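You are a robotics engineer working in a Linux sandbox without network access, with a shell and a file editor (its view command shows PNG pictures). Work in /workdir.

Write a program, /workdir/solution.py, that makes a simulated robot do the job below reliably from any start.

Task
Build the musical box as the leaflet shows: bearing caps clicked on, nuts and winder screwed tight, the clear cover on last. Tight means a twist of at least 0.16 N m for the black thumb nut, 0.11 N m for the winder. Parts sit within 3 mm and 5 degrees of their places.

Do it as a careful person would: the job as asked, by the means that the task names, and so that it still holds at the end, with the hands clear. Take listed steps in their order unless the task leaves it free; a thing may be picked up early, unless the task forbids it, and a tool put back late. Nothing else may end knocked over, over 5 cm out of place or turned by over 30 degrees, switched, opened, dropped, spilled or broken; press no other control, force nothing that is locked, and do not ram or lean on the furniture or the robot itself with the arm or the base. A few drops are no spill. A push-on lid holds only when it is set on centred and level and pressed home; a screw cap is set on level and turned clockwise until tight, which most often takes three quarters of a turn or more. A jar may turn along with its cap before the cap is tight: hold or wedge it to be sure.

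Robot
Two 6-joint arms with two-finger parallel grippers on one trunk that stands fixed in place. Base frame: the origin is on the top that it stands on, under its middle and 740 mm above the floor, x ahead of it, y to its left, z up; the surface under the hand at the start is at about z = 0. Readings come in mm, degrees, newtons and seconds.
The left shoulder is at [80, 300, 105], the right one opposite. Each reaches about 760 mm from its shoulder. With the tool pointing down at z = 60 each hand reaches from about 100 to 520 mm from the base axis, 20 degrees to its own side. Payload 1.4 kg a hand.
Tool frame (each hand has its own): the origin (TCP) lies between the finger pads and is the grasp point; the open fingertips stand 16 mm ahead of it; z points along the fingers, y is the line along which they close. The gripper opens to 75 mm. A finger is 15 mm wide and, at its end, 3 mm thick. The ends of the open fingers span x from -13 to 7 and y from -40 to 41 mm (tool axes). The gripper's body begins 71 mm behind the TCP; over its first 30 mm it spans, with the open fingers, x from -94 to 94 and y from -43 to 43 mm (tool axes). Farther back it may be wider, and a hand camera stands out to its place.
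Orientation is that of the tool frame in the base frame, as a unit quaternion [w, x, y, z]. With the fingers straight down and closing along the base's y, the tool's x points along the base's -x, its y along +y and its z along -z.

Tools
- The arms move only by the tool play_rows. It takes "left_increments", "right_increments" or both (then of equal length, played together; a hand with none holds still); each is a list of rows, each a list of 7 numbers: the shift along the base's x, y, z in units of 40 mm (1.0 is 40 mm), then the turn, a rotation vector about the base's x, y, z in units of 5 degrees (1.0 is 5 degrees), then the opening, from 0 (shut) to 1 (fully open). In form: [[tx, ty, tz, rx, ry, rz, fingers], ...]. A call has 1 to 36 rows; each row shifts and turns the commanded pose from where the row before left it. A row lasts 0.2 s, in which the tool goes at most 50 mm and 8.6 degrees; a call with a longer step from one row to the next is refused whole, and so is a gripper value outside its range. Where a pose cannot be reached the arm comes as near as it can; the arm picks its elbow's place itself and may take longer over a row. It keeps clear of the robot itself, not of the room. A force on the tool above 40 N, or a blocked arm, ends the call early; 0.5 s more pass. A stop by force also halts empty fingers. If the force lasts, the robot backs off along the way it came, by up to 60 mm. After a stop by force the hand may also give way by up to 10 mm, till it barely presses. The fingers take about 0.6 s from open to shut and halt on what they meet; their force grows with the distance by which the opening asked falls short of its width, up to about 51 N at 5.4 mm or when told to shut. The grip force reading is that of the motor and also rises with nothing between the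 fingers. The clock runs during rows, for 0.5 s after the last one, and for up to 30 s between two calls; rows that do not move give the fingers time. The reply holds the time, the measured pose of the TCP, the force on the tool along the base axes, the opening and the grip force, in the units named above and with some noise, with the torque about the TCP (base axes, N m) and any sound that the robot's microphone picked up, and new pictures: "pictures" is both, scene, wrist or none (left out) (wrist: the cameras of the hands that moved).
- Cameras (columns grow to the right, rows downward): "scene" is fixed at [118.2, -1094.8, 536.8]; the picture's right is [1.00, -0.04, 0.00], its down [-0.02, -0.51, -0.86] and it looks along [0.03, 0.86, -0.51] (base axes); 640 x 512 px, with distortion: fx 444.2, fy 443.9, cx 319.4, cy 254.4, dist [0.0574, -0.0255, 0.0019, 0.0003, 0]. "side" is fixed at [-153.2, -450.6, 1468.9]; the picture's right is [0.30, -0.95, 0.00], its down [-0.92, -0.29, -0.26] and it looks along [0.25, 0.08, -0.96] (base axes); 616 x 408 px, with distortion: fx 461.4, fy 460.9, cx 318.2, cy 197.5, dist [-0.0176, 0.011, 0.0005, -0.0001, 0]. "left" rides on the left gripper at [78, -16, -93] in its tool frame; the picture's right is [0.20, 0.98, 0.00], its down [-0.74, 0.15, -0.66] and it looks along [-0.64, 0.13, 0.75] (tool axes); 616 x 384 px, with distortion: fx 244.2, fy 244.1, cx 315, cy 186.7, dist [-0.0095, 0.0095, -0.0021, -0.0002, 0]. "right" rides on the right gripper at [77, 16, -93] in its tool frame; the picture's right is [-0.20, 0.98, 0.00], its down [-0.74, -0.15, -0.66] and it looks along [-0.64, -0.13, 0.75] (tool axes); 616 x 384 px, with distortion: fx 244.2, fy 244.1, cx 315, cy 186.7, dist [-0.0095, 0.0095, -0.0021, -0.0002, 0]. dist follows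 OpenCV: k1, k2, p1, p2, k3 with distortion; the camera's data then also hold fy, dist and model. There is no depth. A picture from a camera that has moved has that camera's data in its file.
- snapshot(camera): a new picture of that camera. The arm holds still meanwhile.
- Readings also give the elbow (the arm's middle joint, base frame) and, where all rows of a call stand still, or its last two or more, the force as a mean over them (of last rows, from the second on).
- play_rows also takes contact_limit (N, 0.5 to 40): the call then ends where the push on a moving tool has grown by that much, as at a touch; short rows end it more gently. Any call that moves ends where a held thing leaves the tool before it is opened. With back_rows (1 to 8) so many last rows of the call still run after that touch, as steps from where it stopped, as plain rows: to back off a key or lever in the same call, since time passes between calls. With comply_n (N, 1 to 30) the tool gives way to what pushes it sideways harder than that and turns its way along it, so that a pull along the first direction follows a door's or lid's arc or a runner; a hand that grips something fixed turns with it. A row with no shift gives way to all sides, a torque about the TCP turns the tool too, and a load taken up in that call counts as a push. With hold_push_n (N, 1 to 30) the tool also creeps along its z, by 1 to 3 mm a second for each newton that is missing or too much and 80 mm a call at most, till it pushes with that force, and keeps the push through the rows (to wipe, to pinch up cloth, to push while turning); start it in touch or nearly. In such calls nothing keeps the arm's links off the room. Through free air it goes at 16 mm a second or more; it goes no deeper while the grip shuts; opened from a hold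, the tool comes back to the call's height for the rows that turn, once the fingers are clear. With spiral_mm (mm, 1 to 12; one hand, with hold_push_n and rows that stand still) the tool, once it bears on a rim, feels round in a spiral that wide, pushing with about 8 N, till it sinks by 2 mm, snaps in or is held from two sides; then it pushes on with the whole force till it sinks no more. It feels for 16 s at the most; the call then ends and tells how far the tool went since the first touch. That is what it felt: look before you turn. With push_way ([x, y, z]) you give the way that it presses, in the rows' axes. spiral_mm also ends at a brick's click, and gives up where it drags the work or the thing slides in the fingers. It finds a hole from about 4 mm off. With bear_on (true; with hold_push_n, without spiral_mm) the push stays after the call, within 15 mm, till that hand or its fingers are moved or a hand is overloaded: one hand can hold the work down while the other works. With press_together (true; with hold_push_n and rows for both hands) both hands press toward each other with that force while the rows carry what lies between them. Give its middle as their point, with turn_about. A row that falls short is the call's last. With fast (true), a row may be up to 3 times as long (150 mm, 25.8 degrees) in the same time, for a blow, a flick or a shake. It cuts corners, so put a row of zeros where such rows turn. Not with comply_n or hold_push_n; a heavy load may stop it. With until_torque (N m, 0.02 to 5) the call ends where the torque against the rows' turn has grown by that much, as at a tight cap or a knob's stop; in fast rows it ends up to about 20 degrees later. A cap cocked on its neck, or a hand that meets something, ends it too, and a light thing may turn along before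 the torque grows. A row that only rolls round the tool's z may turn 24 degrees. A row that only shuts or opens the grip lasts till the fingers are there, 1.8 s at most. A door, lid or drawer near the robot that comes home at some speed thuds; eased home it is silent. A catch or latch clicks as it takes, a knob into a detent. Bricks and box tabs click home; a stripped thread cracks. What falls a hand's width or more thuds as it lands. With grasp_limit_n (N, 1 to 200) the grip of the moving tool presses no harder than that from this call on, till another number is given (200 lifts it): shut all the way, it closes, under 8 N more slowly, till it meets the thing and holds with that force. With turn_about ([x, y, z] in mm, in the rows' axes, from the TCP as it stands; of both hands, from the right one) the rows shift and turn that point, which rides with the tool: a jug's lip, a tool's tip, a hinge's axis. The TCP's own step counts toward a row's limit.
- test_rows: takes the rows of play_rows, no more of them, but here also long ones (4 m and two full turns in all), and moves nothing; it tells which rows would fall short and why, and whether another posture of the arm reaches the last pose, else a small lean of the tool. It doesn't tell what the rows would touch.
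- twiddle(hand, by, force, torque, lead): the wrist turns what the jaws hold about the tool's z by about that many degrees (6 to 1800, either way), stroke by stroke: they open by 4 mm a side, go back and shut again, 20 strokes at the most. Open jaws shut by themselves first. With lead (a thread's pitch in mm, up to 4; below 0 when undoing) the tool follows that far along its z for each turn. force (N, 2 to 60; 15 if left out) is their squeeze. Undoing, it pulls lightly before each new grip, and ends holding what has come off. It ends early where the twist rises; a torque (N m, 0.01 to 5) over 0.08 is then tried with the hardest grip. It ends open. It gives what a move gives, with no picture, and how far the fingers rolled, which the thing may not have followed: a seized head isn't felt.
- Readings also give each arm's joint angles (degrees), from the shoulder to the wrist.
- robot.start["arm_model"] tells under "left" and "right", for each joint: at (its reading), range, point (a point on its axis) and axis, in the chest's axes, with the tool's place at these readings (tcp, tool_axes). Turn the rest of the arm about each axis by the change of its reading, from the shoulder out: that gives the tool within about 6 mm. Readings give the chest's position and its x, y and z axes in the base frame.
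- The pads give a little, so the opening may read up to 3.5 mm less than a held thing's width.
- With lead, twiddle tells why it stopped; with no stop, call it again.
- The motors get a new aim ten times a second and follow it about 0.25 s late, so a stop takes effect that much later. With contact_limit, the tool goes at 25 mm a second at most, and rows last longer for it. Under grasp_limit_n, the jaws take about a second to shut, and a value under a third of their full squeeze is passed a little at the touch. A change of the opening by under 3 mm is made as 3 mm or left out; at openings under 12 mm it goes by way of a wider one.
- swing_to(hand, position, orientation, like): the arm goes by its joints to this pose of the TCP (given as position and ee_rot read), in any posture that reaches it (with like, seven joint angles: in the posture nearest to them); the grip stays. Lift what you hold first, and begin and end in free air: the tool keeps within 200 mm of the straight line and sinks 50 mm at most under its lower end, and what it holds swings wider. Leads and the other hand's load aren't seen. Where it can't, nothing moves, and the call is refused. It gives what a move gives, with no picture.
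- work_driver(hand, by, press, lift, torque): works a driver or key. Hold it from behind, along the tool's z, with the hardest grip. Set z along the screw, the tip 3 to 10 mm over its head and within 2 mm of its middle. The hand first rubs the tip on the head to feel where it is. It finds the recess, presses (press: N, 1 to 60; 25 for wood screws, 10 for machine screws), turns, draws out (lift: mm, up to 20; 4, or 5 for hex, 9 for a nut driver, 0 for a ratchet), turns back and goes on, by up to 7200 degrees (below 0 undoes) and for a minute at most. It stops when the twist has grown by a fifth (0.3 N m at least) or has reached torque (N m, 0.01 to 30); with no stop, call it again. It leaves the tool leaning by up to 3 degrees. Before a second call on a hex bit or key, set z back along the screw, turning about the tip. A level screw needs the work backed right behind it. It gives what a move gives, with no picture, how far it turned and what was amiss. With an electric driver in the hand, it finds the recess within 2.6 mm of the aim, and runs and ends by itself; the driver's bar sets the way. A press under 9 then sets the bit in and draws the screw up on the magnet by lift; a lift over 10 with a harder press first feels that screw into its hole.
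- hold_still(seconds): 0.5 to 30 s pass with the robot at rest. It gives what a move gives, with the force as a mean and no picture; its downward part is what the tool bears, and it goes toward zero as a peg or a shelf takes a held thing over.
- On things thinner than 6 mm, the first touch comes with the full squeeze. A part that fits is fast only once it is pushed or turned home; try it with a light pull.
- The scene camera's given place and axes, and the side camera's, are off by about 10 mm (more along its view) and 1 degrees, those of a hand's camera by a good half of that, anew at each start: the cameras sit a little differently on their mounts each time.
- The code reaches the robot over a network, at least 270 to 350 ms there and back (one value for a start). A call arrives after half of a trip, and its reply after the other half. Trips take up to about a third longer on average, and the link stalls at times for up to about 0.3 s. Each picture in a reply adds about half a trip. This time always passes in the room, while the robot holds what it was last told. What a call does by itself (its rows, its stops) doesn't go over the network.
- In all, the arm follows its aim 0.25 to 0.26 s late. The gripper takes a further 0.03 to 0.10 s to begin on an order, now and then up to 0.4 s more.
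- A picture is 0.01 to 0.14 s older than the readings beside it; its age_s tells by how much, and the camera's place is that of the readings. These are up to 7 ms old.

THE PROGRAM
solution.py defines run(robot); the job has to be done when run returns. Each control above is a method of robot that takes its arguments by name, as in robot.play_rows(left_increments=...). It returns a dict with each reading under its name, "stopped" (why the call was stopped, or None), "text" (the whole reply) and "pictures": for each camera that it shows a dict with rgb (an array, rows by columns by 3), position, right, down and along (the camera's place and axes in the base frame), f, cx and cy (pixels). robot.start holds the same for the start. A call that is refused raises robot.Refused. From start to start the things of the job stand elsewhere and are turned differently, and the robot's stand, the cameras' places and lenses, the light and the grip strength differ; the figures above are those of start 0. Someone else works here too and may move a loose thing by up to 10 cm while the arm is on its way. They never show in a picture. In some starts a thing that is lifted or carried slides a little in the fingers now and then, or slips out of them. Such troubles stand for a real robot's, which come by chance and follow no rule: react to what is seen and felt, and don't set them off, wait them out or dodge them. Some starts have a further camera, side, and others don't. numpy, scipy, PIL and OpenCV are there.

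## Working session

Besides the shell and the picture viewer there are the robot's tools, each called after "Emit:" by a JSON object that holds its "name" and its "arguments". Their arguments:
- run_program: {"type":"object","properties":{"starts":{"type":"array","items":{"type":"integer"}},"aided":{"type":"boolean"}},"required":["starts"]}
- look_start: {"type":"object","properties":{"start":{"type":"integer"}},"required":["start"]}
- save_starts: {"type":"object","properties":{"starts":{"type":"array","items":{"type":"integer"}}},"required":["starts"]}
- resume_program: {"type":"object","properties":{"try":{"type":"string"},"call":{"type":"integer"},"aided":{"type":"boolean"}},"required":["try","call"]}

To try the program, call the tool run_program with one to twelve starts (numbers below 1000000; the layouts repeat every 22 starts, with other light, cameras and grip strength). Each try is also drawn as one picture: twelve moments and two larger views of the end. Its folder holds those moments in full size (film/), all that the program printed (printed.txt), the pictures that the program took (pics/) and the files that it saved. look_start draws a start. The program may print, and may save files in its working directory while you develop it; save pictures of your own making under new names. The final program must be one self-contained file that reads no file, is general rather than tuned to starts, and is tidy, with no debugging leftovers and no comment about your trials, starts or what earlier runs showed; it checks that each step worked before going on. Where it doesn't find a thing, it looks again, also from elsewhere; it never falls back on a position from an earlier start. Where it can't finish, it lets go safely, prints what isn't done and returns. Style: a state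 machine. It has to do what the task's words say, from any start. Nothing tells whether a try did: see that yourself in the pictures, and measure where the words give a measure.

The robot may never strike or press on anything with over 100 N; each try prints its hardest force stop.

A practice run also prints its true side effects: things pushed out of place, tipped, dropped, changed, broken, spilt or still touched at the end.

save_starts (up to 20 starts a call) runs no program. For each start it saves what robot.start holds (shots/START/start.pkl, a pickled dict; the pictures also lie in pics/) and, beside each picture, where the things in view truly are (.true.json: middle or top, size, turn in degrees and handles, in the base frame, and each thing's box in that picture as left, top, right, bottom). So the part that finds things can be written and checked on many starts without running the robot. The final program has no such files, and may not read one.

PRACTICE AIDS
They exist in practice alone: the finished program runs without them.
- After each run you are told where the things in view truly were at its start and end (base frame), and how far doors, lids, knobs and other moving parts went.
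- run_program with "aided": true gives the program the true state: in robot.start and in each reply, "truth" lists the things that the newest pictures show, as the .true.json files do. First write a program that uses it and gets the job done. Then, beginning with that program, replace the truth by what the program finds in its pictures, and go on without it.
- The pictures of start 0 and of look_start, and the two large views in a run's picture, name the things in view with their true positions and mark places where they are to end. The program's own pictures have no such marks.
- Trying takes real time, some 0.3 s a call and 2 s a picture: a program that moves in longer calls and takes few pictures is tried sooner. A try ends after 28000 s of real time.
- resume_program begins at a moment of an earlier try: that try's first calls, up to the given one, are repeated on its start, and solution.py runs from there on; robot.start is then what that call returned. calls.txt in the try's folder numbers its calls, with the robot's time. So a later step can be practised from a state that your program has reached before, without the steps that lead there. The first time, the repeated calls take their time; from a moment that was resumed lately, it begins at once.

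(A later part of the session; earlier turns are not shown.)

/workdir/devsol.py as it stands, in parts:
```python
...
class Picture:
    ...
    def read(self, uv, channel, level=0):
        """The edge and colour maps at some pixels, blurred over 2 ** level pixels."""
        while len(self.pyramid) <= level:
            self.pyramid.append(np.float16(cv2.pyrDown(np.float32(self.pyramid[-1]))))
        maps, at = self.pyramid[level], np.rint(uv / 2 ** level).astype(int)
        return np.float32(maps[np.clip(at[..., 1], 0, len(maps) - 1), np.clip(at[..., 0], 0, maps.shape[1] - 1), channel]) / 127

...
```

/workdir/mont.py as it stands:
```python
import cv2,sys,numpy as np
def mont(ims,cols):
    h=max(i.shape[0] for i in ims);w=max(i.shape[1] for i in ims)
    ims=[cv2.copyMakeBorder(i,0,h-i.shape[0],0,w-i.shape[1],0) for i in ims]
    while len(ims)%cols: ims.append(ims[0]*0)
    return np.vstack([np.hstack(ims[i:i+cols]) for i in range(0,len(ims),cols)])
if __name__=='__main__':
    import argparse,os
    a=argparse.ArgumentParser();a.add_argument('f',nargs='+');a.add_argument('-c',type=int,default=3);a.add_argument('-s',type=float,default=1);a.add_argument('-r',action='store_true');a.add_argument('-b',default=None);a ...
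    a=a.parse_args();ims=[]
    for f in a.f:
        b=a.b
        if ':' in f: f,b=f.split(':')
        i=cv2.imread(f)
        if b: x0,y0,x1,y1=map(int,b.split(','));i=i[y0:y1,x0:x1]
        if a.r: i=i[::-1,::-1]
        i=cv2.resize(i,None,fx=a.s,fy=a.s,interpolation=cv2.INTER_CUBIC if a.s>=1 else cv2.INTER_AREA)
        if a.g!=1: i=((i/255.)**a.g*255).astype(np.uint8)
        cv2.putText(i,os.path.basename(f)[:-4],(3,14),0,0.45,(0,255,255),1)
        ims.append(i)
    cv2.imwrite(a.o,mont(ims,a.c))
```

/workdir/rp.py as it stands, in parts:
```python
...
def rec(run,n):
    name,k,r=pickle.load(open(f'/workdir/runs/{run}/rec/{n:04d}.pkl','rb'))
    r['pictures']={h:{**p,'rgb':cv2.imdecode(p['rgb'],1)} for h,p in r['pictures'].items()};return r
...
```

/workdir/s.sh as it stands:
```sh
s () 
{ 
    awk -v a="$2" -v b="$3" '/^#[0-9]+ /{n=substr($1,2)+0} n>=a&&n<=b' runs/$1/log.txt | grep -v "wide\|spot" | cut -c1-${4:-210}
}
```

```bash
cd /workdir; cat src/d_vision.py
```

```text
# ---------------------------------------------------------------- pictures

COLOURS = ["table", "black", "steel", "white", "brass", "walnut", "blue", "red", "copper", "pine", "wire"]


def ramp(value, low, high):
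    return np.clip((value - low) / (high - low), 0, 1)


def channel_of(colour):
    return 8 + COLOURS.index(colour)


class Picture:
    """One picture of a hand's camera, with its edge and colour maps."""

    def __init__(self, data, arm):
        self.arm, self.joints, self.gap, self.load = arm, arm.joints, arm.gap, arm.load
        self.rgb = np.asarray(data["rgb"])
        self.height, self.width = self.rgb.shape[:2]
        self.K = np.array([[data["f"], 0, data["cx"]], [0, data.get("fy", data["f"]), data["cy"]], [0, 0, 1]], float)
        self.dist = np.array(data.get("dist", np.zeros(5)), float)
        smooth = cv2.GaussianBlur(np.float32(self.rgb / 255) ** 0.75 * 255, (0, 0), 0.7)
        gx, gy = cv2.Scharr(smooth, cv2.CV_32F, 1, 0), cv2.Scharr(smooth, cv2.CV_32F, 0, 1)
        self.slopes = [np.int16(np.rint(g)) for g in (gx, gy)]
        self.grain = 0.5 + 2.0 * float(np.percentile(np.linalg.norm(gx[::4, ::4] / 32, axis=2), 30))
        self.pyramid = [np.dstack([np.int8(np.rint(127 * maps)) for maps in (self.edge_maps(gx / 32, gy / 32), self.colour_maps())])]
        self.colour = self.pyramid[0][..., 8:]

    def colour_maps(self):
        """How much each pixel looks like each material; the green table sets the white balance."""
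        log = np.log(cv2.GaussianBlur(np.float32(self.rgb), (0, 0), 0.8) + 8)
        red, blue = log[..., 0] - log[..., 1], log[..., 2] - log[..., 1]
        green = (red < -0.09) & (red > -0.4) & (blue < 0) & (blue > -0.3) & (log[..., 1] > 3.7)
        r0, b0, l0 = (float(np.median(v[green])) for v in (red, blue, log[..., 1])) if green.mean() > 0.02 else (-0.2, -0.11, 4.7)
        red, blue, light = red - r0, blue - b0, log[..., 1] - l0
        thing = np.maximum(ramp(red / -r0, 0.3, 0.65), ramp(np.abs(blue), 0.15, 0.25))
        grey = thing * ramp(-red, -0.38, -0.3) * ramp(blue, -0.12, -0.02) * ramp(-blue, -0.35, -0.25)
        warm = ramp(red, 0.12, 0.22)
        maps = {"table": (1 - thing) * ramp(light, -1.3, -0.9),
                "black": grey * ramp(-light, 0.3, 0.55),
                "steel": grey * ramp(light, -0.75, -0.45),
                "white": grey * ramp(light, 0.2, 0.42),
                "brass": warm * ramp(-blue - 1.2 * (red - 0.2), 0.08, 0.22),
                "walnut": ramp(red, 0.32, 0.45) * ramp(blue + 0.7 * red, -0.05, 0.08),
                "blue": ramp(blue, 0.25, 0.4),
                "red": ramp(red + blue, 0.35, 0.6) * ramp(red, 0.65, 0.85),
                "copper": ramp(red, 0.5, 0.62) * ramp(-blue, 0.15, 0.3),
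                "pine": warm * ramp(-blue, 0.03, 0.1) * ramp(blue, -0.6, -0.42) * ramp(-red, -0.58, -0.48)}
        broad = cv2.morphologyEx(cv2.blur(maps["brass"], (3, 3)), cv2.MORPH_OPEN, np.ones((15, 15), np.uint8))
        maps["wire"] = np.maximum(0, maps["brass"] - 1.5 * cv2.dilate(broad, np.ones((7, 7), np.uint8)))
        return np.stack([maps[name] for name in COLOURS], -1)

    def edge_maps(self, gx, gy):
        """Edges by their direction, in 8 channels."""
        xx, yy, xy = (np.einsum("ijk,ijk->ij", a, b) for a, b in ((gx, gx), (gy, gy), (gx, gy)))
        total = xx + yy + 1e-6
        strength = total / (total + (3 * self.grain) ** 2)
        c, s = (xx - yy) / total, 2 * xy / total
        along = [np.maximum(0, c * math.cos(k * math.pi / 4) + s * math.sin(k * math.pi / 4)) for k in range(8)]
        edges = np.stack([strength * a * a * a for a in along], -1)
        return cv2.GaussianBlur(edges - cv2.blur(edges, (21, 21)), (0, 0), 0.8)

    def read(self, uv, channel, level=0):
        """The edge and colour maps at some pixels, blurred over 2 ** level pixels."""
        while len(self.pyramid) <= level:
            self.pyramid.append(np.float16(cv2.pyrDown(np.float32(self.pyramid[-1]))))
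        maps, at = self.pyramid[level], np.rint(uv / 2 ** level).astype(int)
        return np.float32(maps[np.clip(at[..., 1], 0, len(maps) - 1), np.clip(at[..., 0], 0, maps.shape[1] - 1), channel]) / 127

    def silhouette(self, shape, T, whole=False):
        """1 for the pixels that a shape's solids cover, or else its whole hull; the shape is at T in the camera's frame."""
        image = np.zeros((self.height, self.width), np.uint8)
        for points in [shape.probes] if whole else [np.vstack([solid, shape.points[shape.owner == k]]) for k, solid in enumerate(shape.solids)]:
            points = apply(T, points)
            if (points[:, 2] > 5).sum() > 2:
                cv2.fillConvexPoly(image, cv2.convexHull(np.int32(self.pixels(points[points[:, 2] > 5]) * 8)), 1, shift=3)
        return image

    def pixels(self, points):
        """Where points in the camera's frame show."""
        depth = np.maximum(points[..., 2], 1.0)
        x, y = np.clip(points[..., 0] / depth, -2, 2), np.clip(points[..., 1] / depth, -2, 2)
        k1, k2, p1, p2, k3 = self.dist
        r = x * x + y * y
        gain = 1 + r * (k1 + r * (k2 + r * k3))
        return np.stack([self.K[0, 0] * (x * gain + 2 * p1 * x * y + p2 * (r + 2 * x * x)) + self.K[0, 2],
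                         self.K[1, 1] * (y * gain + p1 * (r + 2 * y * y) + 2 * p2 * x * y) + self.K[1, 2]], -1)

    def rays(self, uv):
        flat_rays = cv2.undistortPoints(np.asarray(uv, float).reshape(-1, 1, 2), self.K, self.dist).reshape(-1, 2)
        return np.c_[flat_rays, np.ones(len(flat_rays))]

    def inside(self, uv, border=4):
        return (uv.min(-1) > border) & (uv[..., 0] < self.width - 1 - border) & (uv[..., 1] < self.height - 1 - border)

    def edges_near(self, uv, normals, reach):
        """Places (pixels along the normals) and strengths of the edges near some points."""
        t = np.arange(-reach - 2, reach + 2.01)
        at = np.float32(uv[:, None] + t[None, :, None] * normals[:, None])
        gx, gy = (cv2.remap(g, at[..., 0], at[..., 1], cv2.INTER_LINEAR) / 32 for g in self.slopes)
        nx, ny = normals[:, 0, None, None], normals[:, 1, None, None]
        g = np.linalg.norm(gx * nx + gy * ny, axis=2)
        across = np.linalg.norm(gy * nx - gx * ny, axis=2)[:, 1:-1]
        a, b, c = g[:, :-2], g[:, 1:-1], g[:, 2:]
        peak = (b > a) & (b >= c) & (b > self.grain) & (across < 0.7 * b + 0.5 * self.grain)
        place = t[1:-1] + 0.5 * (a - c) / np.minimum(a - 2 * b + c, -1e-6)
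        strength = b * b / (b * b + (2.5 * self.grain) ** 2) * np.minimum(b / 8, 1) ** 0.5
        return np.where(peak, place, 0), np.where(peak, strength, 0)


class Outline:
    """The edge points of a shape that a picture shows, with the shape at T in the camera's frame.

    others are the (shape, pose in the camera's frame) pairs that may stand in the way."""

    def __init__(self, picture, shape, T, others, most=2000):
        index, outer = shape.edges_from(inv(T)[:3, 3])
        whole = shape.weights[index].sum()
        skip = 1 + len(index) // most
        index, outer = index[::skip], outer[::skip]
        P = apply(T, shape.points[index])
        keep = (P[:, 2] > 15) & picture.inside(picture.pixels(P))
        for blocker, place, slack in [(shape, T, 0.2)] + [(s, p, -1.0) for s, p in others]:
            centre = apply(place, blocker.centre)
            along = P @ centre / (P * P).sum(1)
            near = keep & (np.linalg.norm(P * np.clip(along, 0, 1)[:, None] - centre, axis=1) < blocker.radius + 2)
            if near.any():
                back = inv(place)
                keep[near] = ~blocker.hides(apply(back, P[near]), back[:3, 3], slack)
        self.picture, self.index, self.outer, P = picture, index[keep], outer[keep], P[keep]
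        self.points, self.colours = shape.points[self.index], shape.colours[shape.owner[self.index]]
        self.uv = picture.pixels(P)
        self.slope = np.stack([(picture.pixels(P + 0.01 * axis) - self.uv) / 0.01 for axis in T[:3, :3].T], -1)
        tangent = np.einsum("nij,nj->ni", self.slope, shape.tangents[self.index])
        scale = np.linalg.norm(tangent, axis=1) + 1e-9
        self.normals = tangent[:, ::-1] * (-1, 1) / scale[:, None]
        outward = np.einsum("nij,nj->ni", self.slope, shape.normals[0][self.index] + shape.normals[1][self.index])
        self.normals *= np.where((outward * self.normals).sum(1) < 0, -1, 1)[:, None]
        self.weights = shape.weights[self.index] * np.minimum(1, scale / 1.5) * np.where(self.outer, 1, 0.6)
        self.share = skip * shape.weights[self.index].sum() / max(whole, 1e-9)

    def jacobian(self):
        """Pixels that each point moves along its normal for a twist of the shape."""
        g = np.einsum("ni,nij->nj", self.normals, self.slope)
        return np.c_[g, np.cross(self.points, g) * math.pi / 180]

    def scores(self, T, twists, level):
        """How well the edges and colours fit, blurred over 2 ** level pixels, with the shape at T and moved by each of some twists."""
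        read, reach = self.picture.read, self.normals * max(2.0, 1.5 * 2 ** level)
        uv = self.picture.pixels(self.points @ np.swapaxes(T[:3, :3] @ spin(twists[:, 3:]), 1, 2) + apply(T, twists[:, :3])[:, None])
        direction = np.rint(np.arctan2(self.normals[:, 1], self.normals[:, 0]) / (math.pi / 8)).astype(int) % 8
        channel = np.array([channel_of(c) if c else 0 for c in self.colours])
        contrast = (read(uv - reach, channel, level) - read(uv + reach, channel, level)) * (self.outer & (channel > 0))
        return (read(uv, direction, level) * 1.5 ** level + 0.6 * contrast) @ self.weights / self.weights.sum()


def search(shape, spread, *views):
    """The twist within spread (a covariance) at which the shape's edges and colours fit best.

    Each view is a picture, the shape's pose in its camera's frame, and what may stand in the way."""
    random = np.random.default_rng(0)
    best, cloud, stiffness = np.zeros(6), spread, np.linalg.inv(spread + 1e-4 * np.eye(6))
    for _ in range(9):
        outlines = [(Outline(picture, shape, T @ twist(best), others, 400 // len(views)), T) for picture, T, others in views]
        outlines = [(seen, T) for seen, T in outlines if len(seen.index) >= 8]
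        if not outlines:
            break
        A = np.vstack([seen.jacobian() for seen, _ in outlines])
        wobble = math.sqrt(np.mean(((A @ cloud) * A).sum(1)))
        if wobble < 0.9:
            break
        level = int(np.clip(math.log2(wobble / 1.6), 0, 4))
        values, vectors = np.linalg.eigh(cloud)
        tries = best + random.standard_normal((500, 6)) * np.sqrt(np.maximum(values, 0)) @ vectors.T
        score = np.mean([seen.scores(T, tries, level) for seen, T in outlines], 0) - 0.003 * ((tries @ stiffness) * tries).sum(1)
        top = tries[np.argsort(-score)[:30]]
        rank = 1 / np.arange(2, 32)
        best = rank @ top / rank.sum()
        cloud = 0.8 * np.cov(top.T) + 0.15 * cloud
    return best


class Fit:
    """A shape's pose settled on a picture's edges, beginning at T @ twist(begin).

    spread is the covariance about T that was known before."""

    def __init__(self, picture, shape, T, spread, others, begin=np.zeros(6)):
        stiffness = np.linalg.inv(spread + 1e-4 * np.eye(6))
        self.picture, self.shape, self.others = picture, shape, others
        self.move, self.support, self.share, self.surprise = np.array(begin, float), 0.0, 0.0, 0.0
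        self.information, self.pull = np.zeros((6, 6)), np.zeros(6)
        for reach, blur in ((4, 1.8), (3, 1.1), (2, 0.7)):
            self.T = T @ twist(self.move)
            seen = Outline(picture, shape, self.T, others)
            if len(seen.index) < 8:
                return
            A = np.c_[seen.jacobian(), seen.outer]
            places, strengths = picture.edges_near(seen.uv, seen.normals, reach)
            step = np.zeros(7)
            for _ in range(4):
                vote = strengths * np.exp(-0.5 * ((places - (A @ step)[:, None]) / blur) ** 2)
                votes = vote.sum(1)
                found = votes / (votes + 0.15)
                weighted = A.T * (seen.weights * found / (0.5 + blur * blur))
                H, g = weighted @ A, weighted @ ((vote * places).sum(1) / (votes + 1e-9))
                H[6, 6] += 1 / 0.25 ** 2
                prior = np.zeros((7, 7))
                prior[:6, :6] = stiffness
                step = np.linalg.solve(H + prior, g - np.r_[stiffness @ self.move, 0])
            self.information = H[:6, :6] - np.outer(H[:6, 6], H[6, :6]) / H[6, 6]
            self.pull = g[:6] - H[:6, 6] * g[6] / H[6, 6] + self.information @ self.move
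            self.move = self.move + step[:6]
        self.T, self.share = T @ twist(self.move), seen.share
        self.support = float(seen.weights @ found / seen.weights.sum())
        self.surprise = math.sqrt(self.move @ stiffness @ self.move)

    def merit(self, on_table=False):
        """How well the fit explains the picture, 0 to 1."""
        if self.share < 0.15 or self.support < 0.15:
            return 0.0
        inside, ends, table = likeness(self.picture, self.shape, self.T, self.others)
        doubt = math.exp(-max(0.0, self.surprise - 3) / 3) * (min(1.0, table / 0.12) if on_table else 1)
        return self.support * inside * ends * min(1.0, 0.5 + self.share) * doubt

    def softened(self, error):
        """The fit's information and pull, allowing for an error (a covariance) that its edges don't tell of."""
        soften = np.linalg.inv(np.eye(6) + self.information @ error)
        return soften @ self.information, soften @ self.pull


def settle(shape, spread, error, *views):
    """The twist within spread that suits several views best, each of which may be off by error; and each view's own fit there."""
    move, stiffness = search(shape, spread, *views), np.linalg.inv(spread)
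    for share in (0.3, 0.1, 0):
        fits = [Fit(picture, shape, T @ twist(move), share * spread + error, others) for picture, T, others in views]
        information, pull = (sum(terms) for terms in zip(*(fit.softened(error) for fit in fits)))
        move = move + np.linalg.solve(information + stiffness, pull - stiffness @ move)
    return move, fits


def depths_along(rays, shape, T, glass=False):
    """How deep in the picture some rays from the camera meet each solid of a shape that is at T in its frame."""
    return shape.depths(inv(T)[:3, 3], rays @ T[:3, :3], 0, glass)


def hole_contrast(picture, shape, T, others):
    """How much the faintest of a shape's holes stands out from the face round it, among those in view."""
    image, contrasts = np.log(cv2.GaussianBlur(np.float32(picture.rgb), (0, 0), 1) + 8), []

    def colours(points):
        points = apply(T, points)
        uv, in_front = picture.pixels(points), np.min([depths_along(points, *other).min(1) for other in others], 0)
        at = np.rint(uv[picture.inside(uv) & (in_front > 0.99)]).astype(int)
        return image[at[:, 1], at[:, 0]] if len(at) > 0.7 * len(points) else None

    for x, y, z, radius in shape.holes:
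        hole, face = (colours(lathe([(share * radius, z) for share in shares], x, y)) for shares in ((0.3, 0.6, 0.9, 1.1), (2, 2.3)))
        if hole is not None and face is not None:
            contrasts.append(np.percentile(np.abs(hole - np.median(face, 0)).max(1), 85))
    return min(contrasts, default=0.0)


def likeness(picture, shape, T, others, only=COLOURS):
    """How far the shape at T covers its own colours (or only some), how far these end at its outline,
    and how much table shows round it."""
    own = picture.silhouette(shape, T)
    near, far = (cv2.dilate(own, np.ones((size, size), np.uint8)) for size in (3, 11))
    inner, ring = (at[::1 + len(at) // 600] for at in (np.argwhere(own), np.argwhere(far > near)))
    if len(inner) < 10:
        return 0.0, 0.0, 0.0
    at = np.vstack([inner, ring])
    rays, colours = picture.rays(at[:, ::-1]), picture.colour[at[:, 0], at[:, 1]] / 127
    depths = depths_along(rays, shape, T)
    in_front = np.min([depths_along(rays, *other).min(1) for other in others], 0)
    channels = np.array([COLOURS.index(c) if c in only else 0 for c in shape.colours])
    shown = np.where(depths.min(1) < in_front + 1, channels[depths.argmin(1)], 0)[:len(inner)]
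    if (shown > 0).sum() < 10:
        return 0.0, 0.0, 0.0
    inside = float(colours[np.nonzero(shown)[0], shown[shown > 0]].mean())
    ring = colours[len(inner):][np.isinf(in_front[len(inner):])]
    if len(ring) < 10:
        return inside, 1.0, 0.0
    return inside, 1 - float(ring[:, np.unique(channels[channels > 0])].max(1).mean()), float(ring[:, 0].mean())
```

```bash
cd /workdir; cat src/i_eyes.py
```

```text
# ---------------------------------------------------------------- keeping track of things

ON_TABLE = variance(4, 4, 0.2, 0.3, 0.3, 5)
NUDGED = variance(0.4, 0.4, 0.05, 0.02, 0.02, 0.15)
IN_HAND = variance(1.0, 0.3, 0.5, 1.0, 1.2, 1.0)
SLIDING = variance(0.6, 0.05, 0.6, 0.2, 0.8, 0.2)
SLID = variance(4, 0.3, 4, 2, 12, 8)
ON_BASE = variance(0.7, 0.7, 5, 2.5, 2.5, 4)
ASKEW = variance(4, 1.5, 6, 5, 5, 5)
MOST_MISSES = 2
END_FOR_END = {"cylinder": (shift(-4) @ HALF[1], lambda *view: likeness(*view, ["black"])[0]), "comb": (shift(0.7) @ HALF[1], hole_contrast)}


class Eyes(Finder):
    """Keeps the belief in step with what the hands' cameras show. misses counts the pictures in a row that lacked the base."""

    def __init__(self, belief):
        super().__init__(belief)
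        self.table, self.misses = Table(belief), 0

    def look(self, arm):
        picture = arm.picture()
        self.table.note(picture)
        return picture

    def see_base(self, picture):
        """Measures the base. Tells if it shows where it is believed to be."""
        belief = self.belief
        fit = belief.measure(picture, belief.base)
        if fit.share > 0.07 and (fit.support < 0.42 or fit.surprise > 4.5):
            belief.doubt(picture.arm)
            belief.loosen(belief.base, ON_TABLE / 4)
            fit = belief.measure(picture, belief.base)
        seen = fit.share > 0.07 and fit.support > 0.38
        if seen:
            belief.learn(fit)
        self.misses = 0 if seen else self.misses + (fit.share > 0.07)
        if self.misses > MOST_MISSES:
            raise Setback("the base is not where it was")
        return seen

    def see_load(self, picture, body):
        """Measures how a body sits in the fingers, where it may have slid. Tells if it shows there.

        A small thing's turn hardly shows in its outline, so that is believed only on good evidence."""
        belief = self.belief
        belief.loosen(body, SLIDING)
        fit, wide = belief.measure(picture, body), belief.measure(picture, body, spread=SLID)
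        unlikely = 0.02 * wide.surprise ** 2 - 0.004 * fit.surprise ** 2 + 0.25 * np.linalg.norm(wide.move[3:]) / body.shape.radius
        if wide.support - fit.support > 0.05 + max(unlikely, 0):
            belief.loosen(body, SLID)
            fit = wide
        seen = fit.share > 0.15 and fit.support > 0.38
        if seen:
            belief.learn(fit)
            self.check_ends(picture, body)
        return seen

    def see_lying(self, picture, body, least=0.6):
        """Measures a body where it is believed to lie. Tells if it is there."""
        fit = self.belief.measure(picture, body)
        seen = fit.merit() > least * LOOKS[body.name].least
        if seen:
            self.belief.learn(fit)
        return seen

    def see_around(self, picture, point, reach, but):
        """Measures the things within some reach of a point."""
        for other in self.belief.placed(but):
            loose = other.name != "leaflet" and other.holder is None and other.seat is None
            if loose and other.shape.distance(apply(inv(other.T), [point]))[0] < reach:
                if other is self.belief.base:
                    self.see_base(picture)
                else:
                    self.belief.loosen(other, ON_TABLE / 4)
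                    self.see_lying(picture, other, 0.9)

    def watch(self, picture, body):
        """Measures the body that is about to be taken. The hand's shadow dulls its colours, so good edges make up for them."""
        belief = self.belief
        fit = belief.measure(picture, body)
        if fit.surprise > 3.5:
            belief.doubt(picture.arm)
            belief.loosen(body, ON_TABLE / 4)
            fit = belief.measure(picture, body)
        if fit.merit() < (0.35 if fit.support > 0.45 else 0.6) * LOOKS[body.name].least:
            belief.lose(body)
            raise Setback("it is not where it was")
        belief.learn(fit)
        self.check_ends(picture, body)
        self.check_stance(picture, body)

    def watch_again(self, arm, body):
        """Watches a body from nearer by, unless it is hidden from there."""
        picture = self.look(arm)
        if Outline(picture, body.shape, self.belief.expect(picture, body)[0], self.belief.blockers(picture, body)).share > 0.45:
            self.watch(picture, body)

    def check_ends(self, picture, body):
        """Makes sure that the cylinder's gear and the comb's holes are on the side where they are believed to be."""
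        if body.name in END_FOR_END:
            turned, mark_shows = END_FOR_END[body.name]
            T, others = self.belief.expect(picture, body)[0], self.belief.blockers(picture, body)
            if mark_shows(picture, body.shape, T @ turned, others) > mark_shows(picture, body.shape, T, others) + 0.25:
                self.belief.put(body, body.T @ turned, IN_HAND * 9 if body.holder else ON_TABLE + variance(0, 0, 2, 1, 1, 0), body.holder)
                raise Setback("it is the other way round")

    def check_stance(self, picture, body):
        """Makes sure that a cap has not toppled, which leaves it much the same outline."""
        if body.name == "cap" and body.T[2, 2] > 0.9:
            T, camera, others = self.belief.expect(picture, body)[0], self.belief.camera(picture), self.belief.blockers(picture, body)

            def rate(guess, spread):
                fit = Fit(picture, CAP, guess, spread, others, search(CAP, spread, (picture, guess, others)))
                return fit.support + fit.merit()

            standing = rate(T, variance(2, 2, 0.5, 1, 1, 4))
            for twin in HALF:
                lying = lying_at(camera, T, CAP, turn(2, bearing(body.T[:, 0])) @ twin @ CAP_LYING)
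                if rate(inv(camera) @ lying, variance(3, 0.5, 3, 1, 6, 1)) > standing + 0.15:
                    self.belief.put(body, lying, ON_TABLE)
                    raise Setback("it has toppled")

    def inspect(self, picture, body, views):
        """Where a body that was set on the base is seen to be, in the base's frame; None if it doesn't show there.

        The picture joins the earlier views of it. It is sought near its seat, and farther off in case it lies askew."""
        self.see_base(picture)
        views.append((picture, self.belief.expect(picture, body)[0], self.belief.blockers(picture, body)))
        near, far = (settle(body.shape, body.own(spread), VIEW_ERROR / 3, *views) for spread in (ON_BASE, ASKEW))
        move, fits = far if np.mean([b.support - a.support for a, b in zip(near[1], far[1])]) > 0.07 else near
        shown = [fit.support > 0.4 and likeness(fit.picture, body.shape, fit.T, fit.others)[0] > 0.15 for fit in fits if fit.share > 0.15]
        return body.seat @ twist(move) if sum(shown) > 0.4 * len(shown) else None
```

```bash
cd /workdir; cat src/k_job.py
```

```text
# ---------------------------------------------------------------- the job

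SWEEPS = {"right": [polar(azimuth, 140, 170) for azimuth in (-100, -50, 0, 50, 100)] + [polar(azimuth, 330, 135) for azimuth in (70, 40, 5, -35)],
          "left": [polar(azimuth, 190, 170) for azimuth in (45, 85)]}
LARGE, MOST_SETBACKS, BY_TRUNK = ("cover", "comb", "bar", "cylinder", "barrel"), 20, 70.0
TOLERANCE = np.array([3.0, 3.0, 5.0])

State = enum.Enum("State", "SURVEY CALIBRATE FIND_BASE NEXT_STEP LOCATE SEARCH PLAN GRASP SLIDE HAND_OVER SET_DOWN INSERT SCREW PRESS "
                           "VERIFY RECOVER FINISH DONE")


def close_up(body):
    """The place before the tool at which a body shows large and whole."""
    return 25, 35 + min(body.shape.radius, 70)


class Progress:
    """How one step of the leaflet has gone so far."""

    def __init__(self):
        self.setbacks = self.searches = self.detours = self.fumbles = self.refusals = self.presses = self.faults = 0
        self.fastened, self.suspect, self.trouble = False, False, None


class Job:
    """The state machine. Each state is a method that returns the next state; a setback leads to RECOVER."""

    def __init__(self, robot):
        self.belief = belief = Belief()
        self.arms = [Arm(name, robot, belief) for name in ("right", "left")]
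        self.eyes = Eyes(belief)
        self.room = Room(belief, self.arms, self.eyes.table)
        self.hands = Hands(belief, self.eyes, self.room)
        belief.base = belief.add("base", BASE)
        self.leaflet, self.comb_rest, self.cylinder_rest = (belief.add(name, LOOKS[name].shape) for name in ("leaflet", "comb rest", "cylinder rest"))
        self.parts = [belief.add(step.name, KINDS[step.name].shape) for step in STEPS]
        self.steps, self.progress, self.calibrated = list(STEPS), Progress(), False
        self.part = self.leg = self.arm = None

    def run(self, state=State.SURVEY):
        while state is not State.DONE:
            try:
                state = getattr(self, state.name.lower())()
            except Exception as trouble:
                self.progress.trouble, state = trouble, State.RECOVER
                self.progress.setbacks += 1

    @property
    def step(self):
        return self.steps[0]

    # ---- looking round

    def sweep(self, arm, shifted=0):
        """Pictures of the table from an arm's side; each further sweep takes them from other places."""
        self.hands.park(self.room.other(arm))
        pictures, arm.opening = [], 0.0
        for posture in SWEEPS[arm.name]:
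            self.hands.move(arm, posture + np.array([-9 * (shifted % 3), 0, 0, 0, 0, 20 * (-1) ** shifted]) * (shifted > 0), look=True)
            pictures.append(self.eyes.look(arm))
        return pictures

    def among_parts(self, places):
        """Which of some places are those where the kit's parts may lie."""
        base = self.belief.base.T
        free = np.min([shape.distance(apply(inv(T), places + 5 * Z)) for shape, T in self.room.trunk], 0) > 5
        return free & self.eyes.table.holds(places) & (places[:, 1] < base[1, 3] + 130) & (places[:, 0] < base[0, 3] + 250)

    def find_parts(self, pictures):
        """Looks for the large things first, as they hide the small ones."""
        self.eyes.find([part for part in self.parts if part.name in LARGE], pictures, self.among_parts)
        comb, cylinder = (next(part.T for part in self.parts if part.name == name) for name in ("comb", "cylinder"))
        for rest, T, offset in ((self.comb_rest, comb, 20), (self.cylinder_rest, cylinder, 0)):
            if rest.T is None and T is not None:
                self.eyes.try_at(rest, flat(*apply(T, (offset, 0, 0))[:2], 0, bearing(T[:, 0])), pictures)
        self.eyes.find([self.comb_rest, self.cylinder_rest], pictures, self.among_parts)
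        self.eyes.find(self.parts, pictures, self.among_parts)

    def survey(self):
        belief, eyes = self.belief, self.eyes
        for arm in self.arms:
            if arm.gap > FULL_GAP - 2:
                belief.see_fingers(arm.picture())
        pictures = [picture for arm in self.arms[::-1] for picture in self.sweep(arm, self.progress.setbacks)]
        eyes.find([belief.base], pictures, lambda places: places[:, 0] > -60)
        if belief.base.T is None:
            raise Setback("the base is not to be seen")
        for picture in pictures:
            eyes.table.note(picture)
        eyes.find([self.leaflet], pictures, lambda places: places[:, 0] > belief.base.T[0, 3] + 200)
        self.find_parts(pictures)
        if self.leaflet.T is None:
            edge = max(apply(body.T, body.shape.corners)[:, 0].max() for body in belief.placed())
            belief.put(self.leaflet, shift(edge + 15, belief.base.T[1, 3] - 200), ON_TABLE)
        self.leaflet.shape = LEAFLET_WALL
        self.room.fixtures.append((NEIGHBOURS, shift(*belief.base.T[:2, 3])))
        return State.CALIBRATE

    def calibrate(self):
        """Each arm looks at the base with its wrist turned in several ways, which tells how far off its readings are."""
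        for arm in self.arms:
            seen = 0
            for y, roll in ((-45, -70), (45, -20), (-45, 30), (45, 75), (0, -45), (0, 50)):
                point = apply(self.belief.base.T, (-10, y * arm.side, 40))
                T = self.room.viewpoint(arm, point, (-20, 100), roll, body=self.belief.base) if seen < 4 else None
                if T is not None:
                    self.hands.aim = (arm, T)
                    picture = self.hands.travel(arm, T)
                    seen += self.eyes.see_base(picture)
                    self.eyes.find([part for part in self.parts if part.name == "cover"], [picture], self.among_parts)
        self.calibrated = True
        return State.NEXT_STEP

    def find_base(self):
        """Looks for the base, which does not show where it was."""
        base, was = self.belief.base, self.belief.base.T
        pictures = [picture for arm in self.arms if arm.load is None for picture in self.sweep(arm, self.progress.setbacks)]
        self.belief.lose(base)
        self.eyes.find([base], pictures, lambda places: np.linalg.norm(places - base.last, axis=1) < 160)
        if base.T is None:
            self.belief.put(base, was, ON_TABLE)
        self.eyes.misses = 0
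        return self.resume()

    # ---- one step of the leaflet

    def next_step(self):
        self.part, self.progress, self.room.margin = None, Progress(), 1.0
        self.room.mishaps.clear()
        return State.LOCATE if self.steps else State.FINISH

    def locate(self):
        """Chooses the part for the step. One that has just been lost is sought first."""
        loose = [part for part in self.parts if part.name == self.step.name and part.seat is None]
        known = [part for part in loose if part.T is not None]
        if self.part is not None and self.part.T is None and self.progress.searches < 2:
            return State.SEARCH
        if self.part not in known or self.progress.setbacks % 4 == 3:
            self.part = next((part for part in known if part is not self.part), (known or loose)[0])
        return State.PLAN if known else State.SEARCH

    def search(self):
        """Looks for the part round the place where it was lost, or else all over the table and then round where it shows."""
        part, progress, seeker = self.part, self.progress, Seeker(self.room, self.part)
        progress.searches, progress.suspect = progress.searches + 1, False
        if part.last is not None and progress.searches % 2:
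            pictures, points = [], seeker.places(part.last[:2] - 220, part.last[:2] + 220, 5)
            for _ in range(2 if progress.searches == 1 else 3):
                self.look_again(part.last * (1, 1, 0), (-10, 125 + min(part.shape.radius, 70)), pictures, 150)
        else:
            pictures = [picture for arm in self.arms for picture in self.sweep(arm, progress.searches)]
            points = seeker.places((-60, -740), (600, 400), 6)
            self.eyes.find(self.parts, pictures, self.among_parts)
            if part.T is not None and part.last is not None:
                self.belief.lose(part)
                return State.SEARCH
        clues, passed = [Clues(self.room, picture, part) for picture in pictures if part.T is None], []
        while part.T is None and len(passed) < 3 and (point := seeker.spot(clues, points, passed)) is not None:
            passed.append(point)
            self.look_closely(seeker, point, clues)
        self.eyes.find([part], pictures, self.among_parts)
        if part.T is None:
            raise Setback("it is not to be found")
        progress.searches, seen = 0, inv(self.belief.base.T) @ part.T
        if self.begun(seen):
            self.belief.seat(part, seen)
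            return self.judge(seen)
        return State.PLAN

    def look_again(self, point, place, pictures, reach):
        """Adds a picture of a point to some others, and measures the things within some reach of it. Tells if it could."""
        picture = self.hands.look_at(point, place, self.part, pictures)
        if picture is not None:
            self.eyes.see_around(picture, point, reach, self.part)
            pictures.append(picture)
        return picture is not None

    def look_closely(self, seeker, point, clues):
        """Looks at a likely point from three sides, and enters the part if it is there."""
        pictures, close = [], []
        while len(pictures) < 3 and self.look_again(point, close_up(self.part), pictures, 40 + seeker.outer):
            close.append(Clues(self.room, pictures[-1], self.part))
            point = seeker.spot(clues + close, voxels(point - 25, point + 25, 2).reshape(-1, 3))
            if point is None:
                return
        seeker.enter(close if len(close) > 1 else clues + close, point)

    def plan(self):
        """By the trunk the robot itself is asked which holds it allows, and for that both arms first stand aside."""
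        part, holder, room = self.part, self.part.holder, self.room
        if holder is None:
            if any(separation(part.shape, part.T, *thing, BY_TRUNK) < BY_TRUNK for thing in room.trunk):
                for arm in self.arms:
                    self.hands.park(arm)
            self.leg = first_pick(room, part, self.step) if self.progress.fumbles < 4 else None
            return State.SLIDE if self.leg is None else State.GRASP
        if self.progress.refusals > 1:
            self.progress.refusals, self.progress.suspect = 0, True
            self.leg = way_down(room, part)
            return State.SET_DOWN
        self.leg = next(iter(Route(room, part, self.step).legs), None)
        if self.leg is not None:
            return State.INSERT if self.leg.last else State.SET_DOWN
        if holder.grasp not in KINDS[part.name].grips:
            self.leg = meeting(room, holder, part, Grip(inv(part.T), holder.grasp.width))
            if self.leg is not None:
                return State.HAND_OVER
        self.leg, room.margin = way_down(room, part), max(0.0, room.margin - 0.5)
        return State.SET_DOWN

    def grasp(self):
        self.progress.fumbles, self.progress.refusals = self.progress.fumbles + 1, 0
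        self.hands.take(self.part, self.leg)
        self.progress.fumbles = 0
        return State.PLAN

    def slide(self):
        """Gets a part out of a spot where no hand can take it. At first it is only looked at again, and less room is asked for."""
        self.room.margin, self.progress.fumbles = max(0.0, self.room.margin - 0.5), 0
        way = shove(self.room, self.part) if self.room.margin == 0 else None
        if way is not None:
            self.hands.slide(self.part, *way)
        self.belief.lose(self.part)
        raise Setback("no hand can pick it up")

    def hand_over(self):
        self.hands.hand_over(self.part, self.leg)
        return State.PLAN

    def set_down(self):
        """A part that has twice failed to go in may not be held as is believed, so it is looked at afresh."""
        self.hands.set_down(self.part, self.leg)
        if self.progress.suspect:
            self.belief.lose(self.part)
            return State.SEARCH
        self.progress.detours += 1
        if self.progress.detours > 4:
            raise Setback("no hand can take it to its place")
        return State.PLAN

    def insert(self):
        self.arm, self.progress.presses = self.part.holder, 0
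        self.arm.clicks, self.progress.refusals = 0, self.progress.refusals + 1
        self.hands.insert(self.part, self.step, self.leg)
        self.progress.fastened = self.step.clicks and self.arm.clicks > 0
        self.hands.lift(self.arm)
        return State.SCREW if self.step.thread else State.PRESS if self.step.catches else State.VERIFY

    def screw(self):
        self.arm = self.hands.screw(self.part, self.step)
        self.progress.fastened = True
        self.hands.lift(self.arm)
        return State.VERIFY

    def press(self):
        self.progress.presses += 1
        self.arm = self.hands.press(self.part, self.step)
        self.progress.fastened |= self.step.clicks and self.arm.clicks > 0
        self.hands.lift(self.arm)
        return State.VERIFY

    def verify(self):
        """Looks, if need be from several sides, where the part sits."""
        part, views = self.part, []
        seen = self.eyes.inspect(self.eyes.look(self.arm or self.arms[0]), part, views)
        while len(views) < 4 and (seen is None or (self.step.misfit(seen) / TOLERANCE).max() > 0.35 + 0.1 * len(views)):
            picture = self.hands.look_at(apply(self.belief.where(part), part.shape.centre), close_up(part), part, [view[0] for view in views])
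            if picture is None:
                break
            seen = self.eyes.inspect(picture, part, views)
        if seen is None and not self.progress.fastened:
            self.belief.lose(part)
            raise Setback("it is not to be seen in its place")
        return self.judge(part.seat if seen is None else seen)

    def begun(self, seen):
        """Whether a part that is seen at some pose on the base has at least begun to go into its seat."""
        return (self.step.misfit(seen) < (4, self.step.entry, 20)).all()

    def judge(self, seen):
        """Ends the step if the part, seen at some pose on the base, sits well and is fast. Else tells what to do about it."""
        part, step, progress = self.part, self.step, self.progress
        presses = KINDS[part.name].presses and progress.presses < 3
        proud = step.clicks or step.catches and step.misfit(seen)[1] > PROUD
        fast = progress.fastened or not (step.thread or proud and presses)
        well = (step.misfit(seen) / TOLERANCE).max() < min(1.0, (0.6 if presses else 0.8) + 0.1 * progress.faults)
        if fast and well or progress.fastened and progress.faults > 1:
            self.belief.seat(part, step.seat @ turn(2, bearing(seen[:, 0]) - bearing(step.seat[:, 0]) if step.axis is Z else 0))
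            self.belief.merge(part)
            self.steps.pop(0)
            return State.NEXT_STEP
        progress.faults += 1
        if progress.fastened and not (step.thread or presses):
            return State.VERIFY
        askew = step.clicks and (step.misfit(seen)[:2] > PROUD).all() and progress.faults % 3
        if progress.fastened or self.begun(seen) and (step.thread or presses) and not askew:
            self.belief.seat(part, seen)
            return State.SCREW if step.thread else State.PRESS
        self.belief.put(part, self.belief.base.T @ seen, ON_BASE / 4)
        raise Setback("it does not sit in its place")

    # ---- when something goes wrong, and at the end

    def recover(self):
        print(f"Setback{f' with the {self.step.name}' if self.calibrated and self.steps else ''}: {self.progress.trouble}.")
        if self.hands.aim is not None:
            self.room.mishaps += [self.hands.aim] * getattr(self.progress.trouble, "blame", 1)
        self.hands.aim, self.progress.detours = None, 0
        if self.progress.setbacks > MOST_SETBACKS:
            return State.FINISH
        for arm in self.arms:
            self.hands.back_off(arm)
        return State.FIND_BASE if self.eyes.misses > MOST_MISSES else self.resume()

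    def resume(self):
        """The state with which the work goes on."""
        if not self.calibrated:
            return State.SURVEY if self.leaflet.shape is LEAFLET else State.CALIBRATE
        if self.part is not None and self.part.seat is not None:
            return State.VERIFY
        return State.PLAN if self.part is not None and self.part.holder else State.LOCATE

    def finish(self):
        """Puts down what a hand still holds, takes both hands away and tells how things stand."""
        for arm in self.arms:
            for action in (self.hands.back_off, self.unload, self.unload, self.hands.park):
                try:
                    action(arm)
                except Exception as trouble:
                    print(f"While the {arm.name} arm got clear: {trouble}.")
        if self.steps:
            print(f"Not done: {', '.join(step.name for step in self.steps)}. Stopped at the {self.step.name}: {self.progress.trouble}.")
        else:
            print("The musical box is built.")
        return State.DONE

    def unload(self, arm):
        if arm.load is not None:
            self.hands.set_down(arm.load, way_down(self.room, arm.load))


def run(robot):
    Job(robot).run()
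```

```bash
cd /workdir; cat > y1.py <<'E'
exec(open('rp.py').read())
run='046_start123'
ims=[]
for n in (333,804,885):
    for k in (n,n-1,n+1,n-2):
        try:
            r=rec(run,k)
        except Exception as e: continue
        if r['pictures']:
            h=list(r['pictures'])[0]; print(k,h); ims.append(r['pictures'][h]['rgb'][:,:,::-1]); break
r=None
for k in range(200,300):
    try: r=rec(run,k)
    except: continue
    if 'right' in r['pictures']: ims.append(r['pictures']['right']['rgb'][:,:,::-1]); print(k); break
cv2.imwrite('v/a.png',np.vstack([np.hstack(ims[:2]),np.hstack(ims[2:4])]))
E
OMP_NUM_THREADS=1 python y1.py; . ./s.sh; s 046_start123 328 335 260; s 046_start123 801 806 260
```

```text
333 left
804 left
885 left
243
#333 t388 l n33 [ -74.3 -624.  -108.3   13.6   -4.2 -248.7] pictu=wrist -> p [99.8, -161.5, 68.8] F [-0.4, 1.7, 0.4] M [-0.02, -0.02, -0.02] gap 40.9 0.0  
    meas cap sup 0.72 share 0.81 surp 1.2 [0.27 0.35 0.  ] [-1.3   1.99 -1.4  -0.14  0.12  0.63]
!! SETBACK it is not where it was @ watch < take < grasp
== RECOVER cap  [call 333, setbacks 1, cpu 67, rss 357]
#334 t390 l n5 [ 0.4  0.6 30.   0.  -0.   0. ]  -> p [100.5, -160.2, 95.4] F [-1.0, 0.2, 0.1] M [0.0, 0.03, -0.01] gap 40.9 0.1  
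== LOCATE cap  [call 334, setbacks 1, cpu 67, rss 357]
== SEARCH cap  [call 334, setbacks 1, cpu 67, rss 357]
#802 t1320 l n19 [ -4.   12.6   3.3 -38.  -18.6 126. ] pictu=wrist -> p [239.6, 75.5, 125.1] F [1.2, -1.3, 0.1] M [-0.01, 0.0, -0.01] gap 32.9 0.0  
    meas base sup 0.70 share 0.17 surp 2.0 [] [-0.62 -0.31  0.61  0.08 -0.14  0.31]
    insp [ 0.04 -0.18  0.77  0.31 -0.1  -0.74] [(0.71, np.float64(0.57), 0.0), (0.73, np.float64(0.81), 0.01), (0.62, np.float64(0.75), 0.06), (0.59, np.float64(0.69), 0.02)]
    insp [ 0.04 -0.17  0.77  0.34 -0.07 -0.75] [(0.71, np.float64(0.57), 0.01), (0.72, np.float64(0.81), 0.01), (0.62, np.float64(0.75), 0.06), (0.59, np.float64(0.69), 0.02)]
    JUDGE NEXT_STEP [ 0. -0.  0.] misfit [0. 0. 0.]
== NEXT_STEP comb  [call 802, setbacks 10, cpu 308, rss 481]
== LOCATE comb  [call 802, setbacks 0, cpu 308, rss 481]
== PLAN comb  [call 802, setbacks 0, cpu 308, rss 481]
   leg GRASP left 5 last part at [ 318.12 -101.64   13.85] cpu 0.2
== GRASP comb  [call 802, setbacks 0, cpu 308, rss 481]
#804 t1324 l n10 [  83.6 -183.6  -57.7   28.6   14.5  -57.7] pictu=wrist -> p [321.7, -108.0, 69.2] F [-0.7, 2.1, -0.4] M [0.03, -0.01, -0.02] gap 68.1 0.1  
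    meas comb sup 0.71 share 1.00 surp 0.9 [0.02 0.84 0.  ] [-1.15  0.33 -0.55 -0.36  0.01  0.04]
!! SETBACK it is not where it was @ watch < take < grasp
== RECOVER comb  [call 804, setbacks 1, cpu 309, rss 481]
#805 t1326 l n3 [ 0.1  0.3 15.   0.   0.  -0. ]  -> p [323.8, -108.7, 82.9] F [-0.5, 1.7, 0.1] M [0.0, 0.0, 0.01] gap 68.1 0.2  
== LOCATE comb  [call 805, setbacks 1, cpu 309, rss 481]
== SEARCH comb  [call 805, setbacks 1, cpu 309, rss 481]
```

View /workdir/v/a.png

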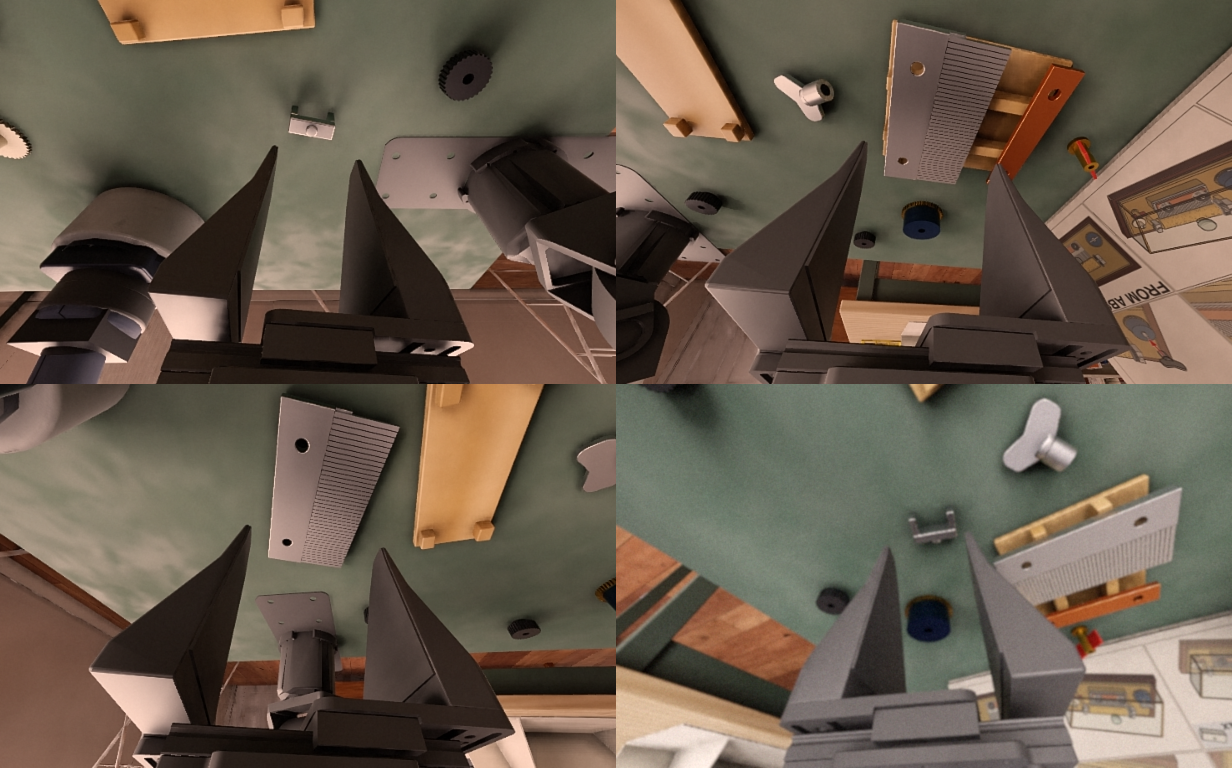

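```bash
cd /workdir; cat > y2.py <<'E'
exec(open('rp.py').read())
run='046_start123'
for n,boxes in ((333,[(150,80,250,130),(300,118,330,130)]),(804,[(120,10,250,60),(285,90,310,140)]),(885,[(100,30,250,100),(290,80,310,130)]),(243,[(100,20,250,100),(400,150,440,165)])):
    r=rec(run,n);h=list(r['pictures'])[0];rgb=r['pictures'][h]['rgb']
    log=np.log(cv2.GaussianBlur(np.float32(rgb),(0,0),.8)+8);red,blue=log[...,0]-log[...,1],log[...,2]-log[...,1]
    green=(red<-0.09)&(red>-.4)&(blue<0)&(blue>-.3)&(log[...,1]>3.7)
    print(n,h,'green',green.mean().round(3),[round(float(np.median(v[green])),3) for v in (red,blue,log[...,1])] if green.any() else None)
    for x0,y0,x1,y1 in boxes: print('   ',[round(float(np.median(v[y0:y1,x0:x1])),3) for v in (red,blue,log[...,1])])
E
OMP_NUM_THREADS=1 python y2.py; ls shots | wc -l; ls runs | wc -l; df -h . | tail -1
```

```text
333 left green 0.0 [-0.099, -0.274, 3.839]
    [0.024, -0.187, 4.663]
    [0.16, -0.079, 4.694]
804 left green 0.0 None
    [0.038, -0.177, 4.674]
    [0.197, -0.065, 4.531]
885 left green 0.0 None
    [0.03, -0.179, 4.691]
    [0.176, -0.062, 4.84]
243 right green 0.232 [-0.102, -0.131, 4.781]
    [-0.095, -0.124, 4.799]
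    [0.167, -0.234, 4.814]
40
163
/dev/vda        252G   13G   69G  16% /
```

```bash
cd /workdir; ls runs | tr '\n' ' ' | cut -c1-2500; echo; ls runs/046_start123 runs/046_start123/pics | head -20; ls runs/041_start1*/pics | head; ls shots/3 shots/3/pics; grep -n "FINGER\|def see_fingers" -n src/*.py | head -20
```

```text
004_start0 005_start22 006_start0 007_start1 007_start3 007_start4 008_start0 008_start1 008_start10 008_start13 008_start14 008_start2 008_start20 008_start21 008_start3 008_start4 008_start5 008_start9 009_start0 009_start19 009_start5 009_start7 009_start8 010_start0 010_start19 010_start5 010_start7 010_start8 011_start0 011_start19 011_start5 011_start7 011_start8 012_start0 012_start5 013_start19 014_start19 015_start0 015_start1 015_start19 015_start2 015_start5 015_start8 016_start1 017_start22 017_start23 017_start24 017_start25 017_start26 017_start27 017_start28 017_start29 017_start30 017_start31 018_start22 018_start23 019_start23 020_start23 020_start45 020_start46 020_start67 021_start22 021_start32 021_start34 022_start34 023_start22 024_start34 025_start32 026_start34 027_start34 028_start33 028_start35 028_start37 028_start38 029_start36 030_start39 030_start40 030_start41 030_start42 030_start43 031_start43 032_start43 033_start40 034_start44 034_start47 034_start48 034_start49 034_start50 034_start51 034_start68 034_start89 035_start52 035_start53 035_start56 035_start58 035_start62 035_start65 035_start72 035_start90 036_start54 036_start55 036_start57 036_start59 036_start60 036_start75 036_start84 036_start87 037_start53 037_start59 037_start75 038_start44 038_start49 038_start53 038_start54 038_start59 038_start60 038_start67 038_start75 039_start53 039_start59 039_start60 040_start100 040_start101 040_start102 040_start103 040_start104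 040_start105 040_start111 040_start119 041_start106 041_start107 041_start108 041_start109 041_start110 041_start112 041_start113 041_start114 042_start103 042_start107 042_start109 042_start111 042_start112 042_start130 042_start131 042_start153 043_start109 044_start109 045_start115 045_start116 045_start117 045_start118 045_start120 045_start121 045_start142 045_start175 046_start122 046_start123 046_start124 046_start125 046_start126 046_start127 046_start128 046_start129 

runs/046_start123:
calls.txt
film
film.png
fit
log.txt
marks
pics
printed.txt
rec
solution.py

runs/046_start123/pics:
000_left.json
000_left.png
000_right.json
000_right.png
000_scene.json
000_scene.png
000_side.json
runs/041_start106/pics:
000_left.json
000_left.png
000_right.json
000_right.png
000_scene.json
000_scene.png
000_side.json
000_side.png
004_left.json
shots/3:
pics
start.pkl

shots/3/pics:
000_left.json
000_left.png
000_left.true.json
000_right.json
000_right.png
000_right.true.json
000_scene.json
000_scene.png
000_scene.true.json
000_side.json
000_side.png
000_side.true.json
src/c_models.py:5:FINGER = {"a": (7.2, -0.5, 13.6), "b": (7.3, 2.5, 14.7), "c": (-4.4, 0.1, 14.9), "d": (-17.2, 0.1, 0.8), "e": (-47.6, 2.2, -32.8),
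src/c_models.py:7:FINGER_END = np.array([FINGER[k] for k in "abcdg"] + [(-4.4, 2.4, 14.9), (-17.2, 2.6, 0.8), (7.1, 0.6, -12.4), (-28, 0.9, -11.5),
src/c_models.py:9:FINGER_ROOT = np.array([FINGER[k] for k in "efgh"] + [(7.1, 0.6, -12.4), (-28, 0.9, -11.5), (-28, 3, -11.5), (-50, 14, -50),
src/c_models.py:11:FINGER_SHAPES = {s: Shape([("", FINGER_END * (1, s, 1)), ("", FINGER_ROOT * (1, s, 1))], step=5) for s in (1, -1)}
src/c_models.py:14:PAD, FULL_GAP, FINGER_ROOM = np.array([1.0, 0.0, 10.0]), 75.0, 7.0
src/c_models.py:18:    return np.vstack([FINGER_END * (1, s, 1) + (0, s * gap / 2, 0) for s in (1, -1)])
src/c_models.py:23:    return [(FINGER_SHAPES[s], T @ shift(y=s * gap / 2)) for s in (1, -1)] + [(PALM, T), (CAMERA, T)]
src/c_models.py:38:                a, b = (np.array(FINGER[k]) * (1, s, 1) + (0, s * gap / 2, 0) for k in line)
src/c_models.py:101:    return pose(R, (x - R[0] @ PAD, y - R[1] @ PAD, floor - (FINGER_END @ R[2]).min()))
src/c_models.py:114:        return min(FULL_GAP, self.span + 2 * FINGER_ROOM)
src/e_belief.py:216:    def see_fingers(self, picture):
src/g_plan.py:7:SILHOUETTE = np.pad(np.vstack([FINGER_END, FINGER_ROOT, HAND_CORNERS]), ((0, 0), (0, 1)), constant_values=1)
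src/g_plan.py:308:        for lift, finger_room in itertools.product((0, 2.5, 5), (FINGER_ROOM, FINGER_ROOM / 2)):
src/g_plan.py:312:            if (FINGER_SHAPES[1].distance([apply(inv(way[0]), point) + Y])[0] < 0 and clear(way[0], width + 2, own, 0)
src/g_plan.py:314:                cost = 0.7 * np.linalg.norm(apply(way[0], PAD) - point) + FINGER_ROOM - finger_room + 8 * abs(T[2, 1]) + angle_between(T[:3, 2], -out) / 20
src/g_plan.py:315:                return [Grip(inv(body.T) @ way[0], width, cost, False, opening - 2 * FINGER_ROOM)]
src/g_plan.py:360:    hanging = raised(pose(DOWN), -lowest(pose(DOWN), np.vstack([apply(body.T, body.shape.corners), FINGER_END]))[2]) @ body.T
```

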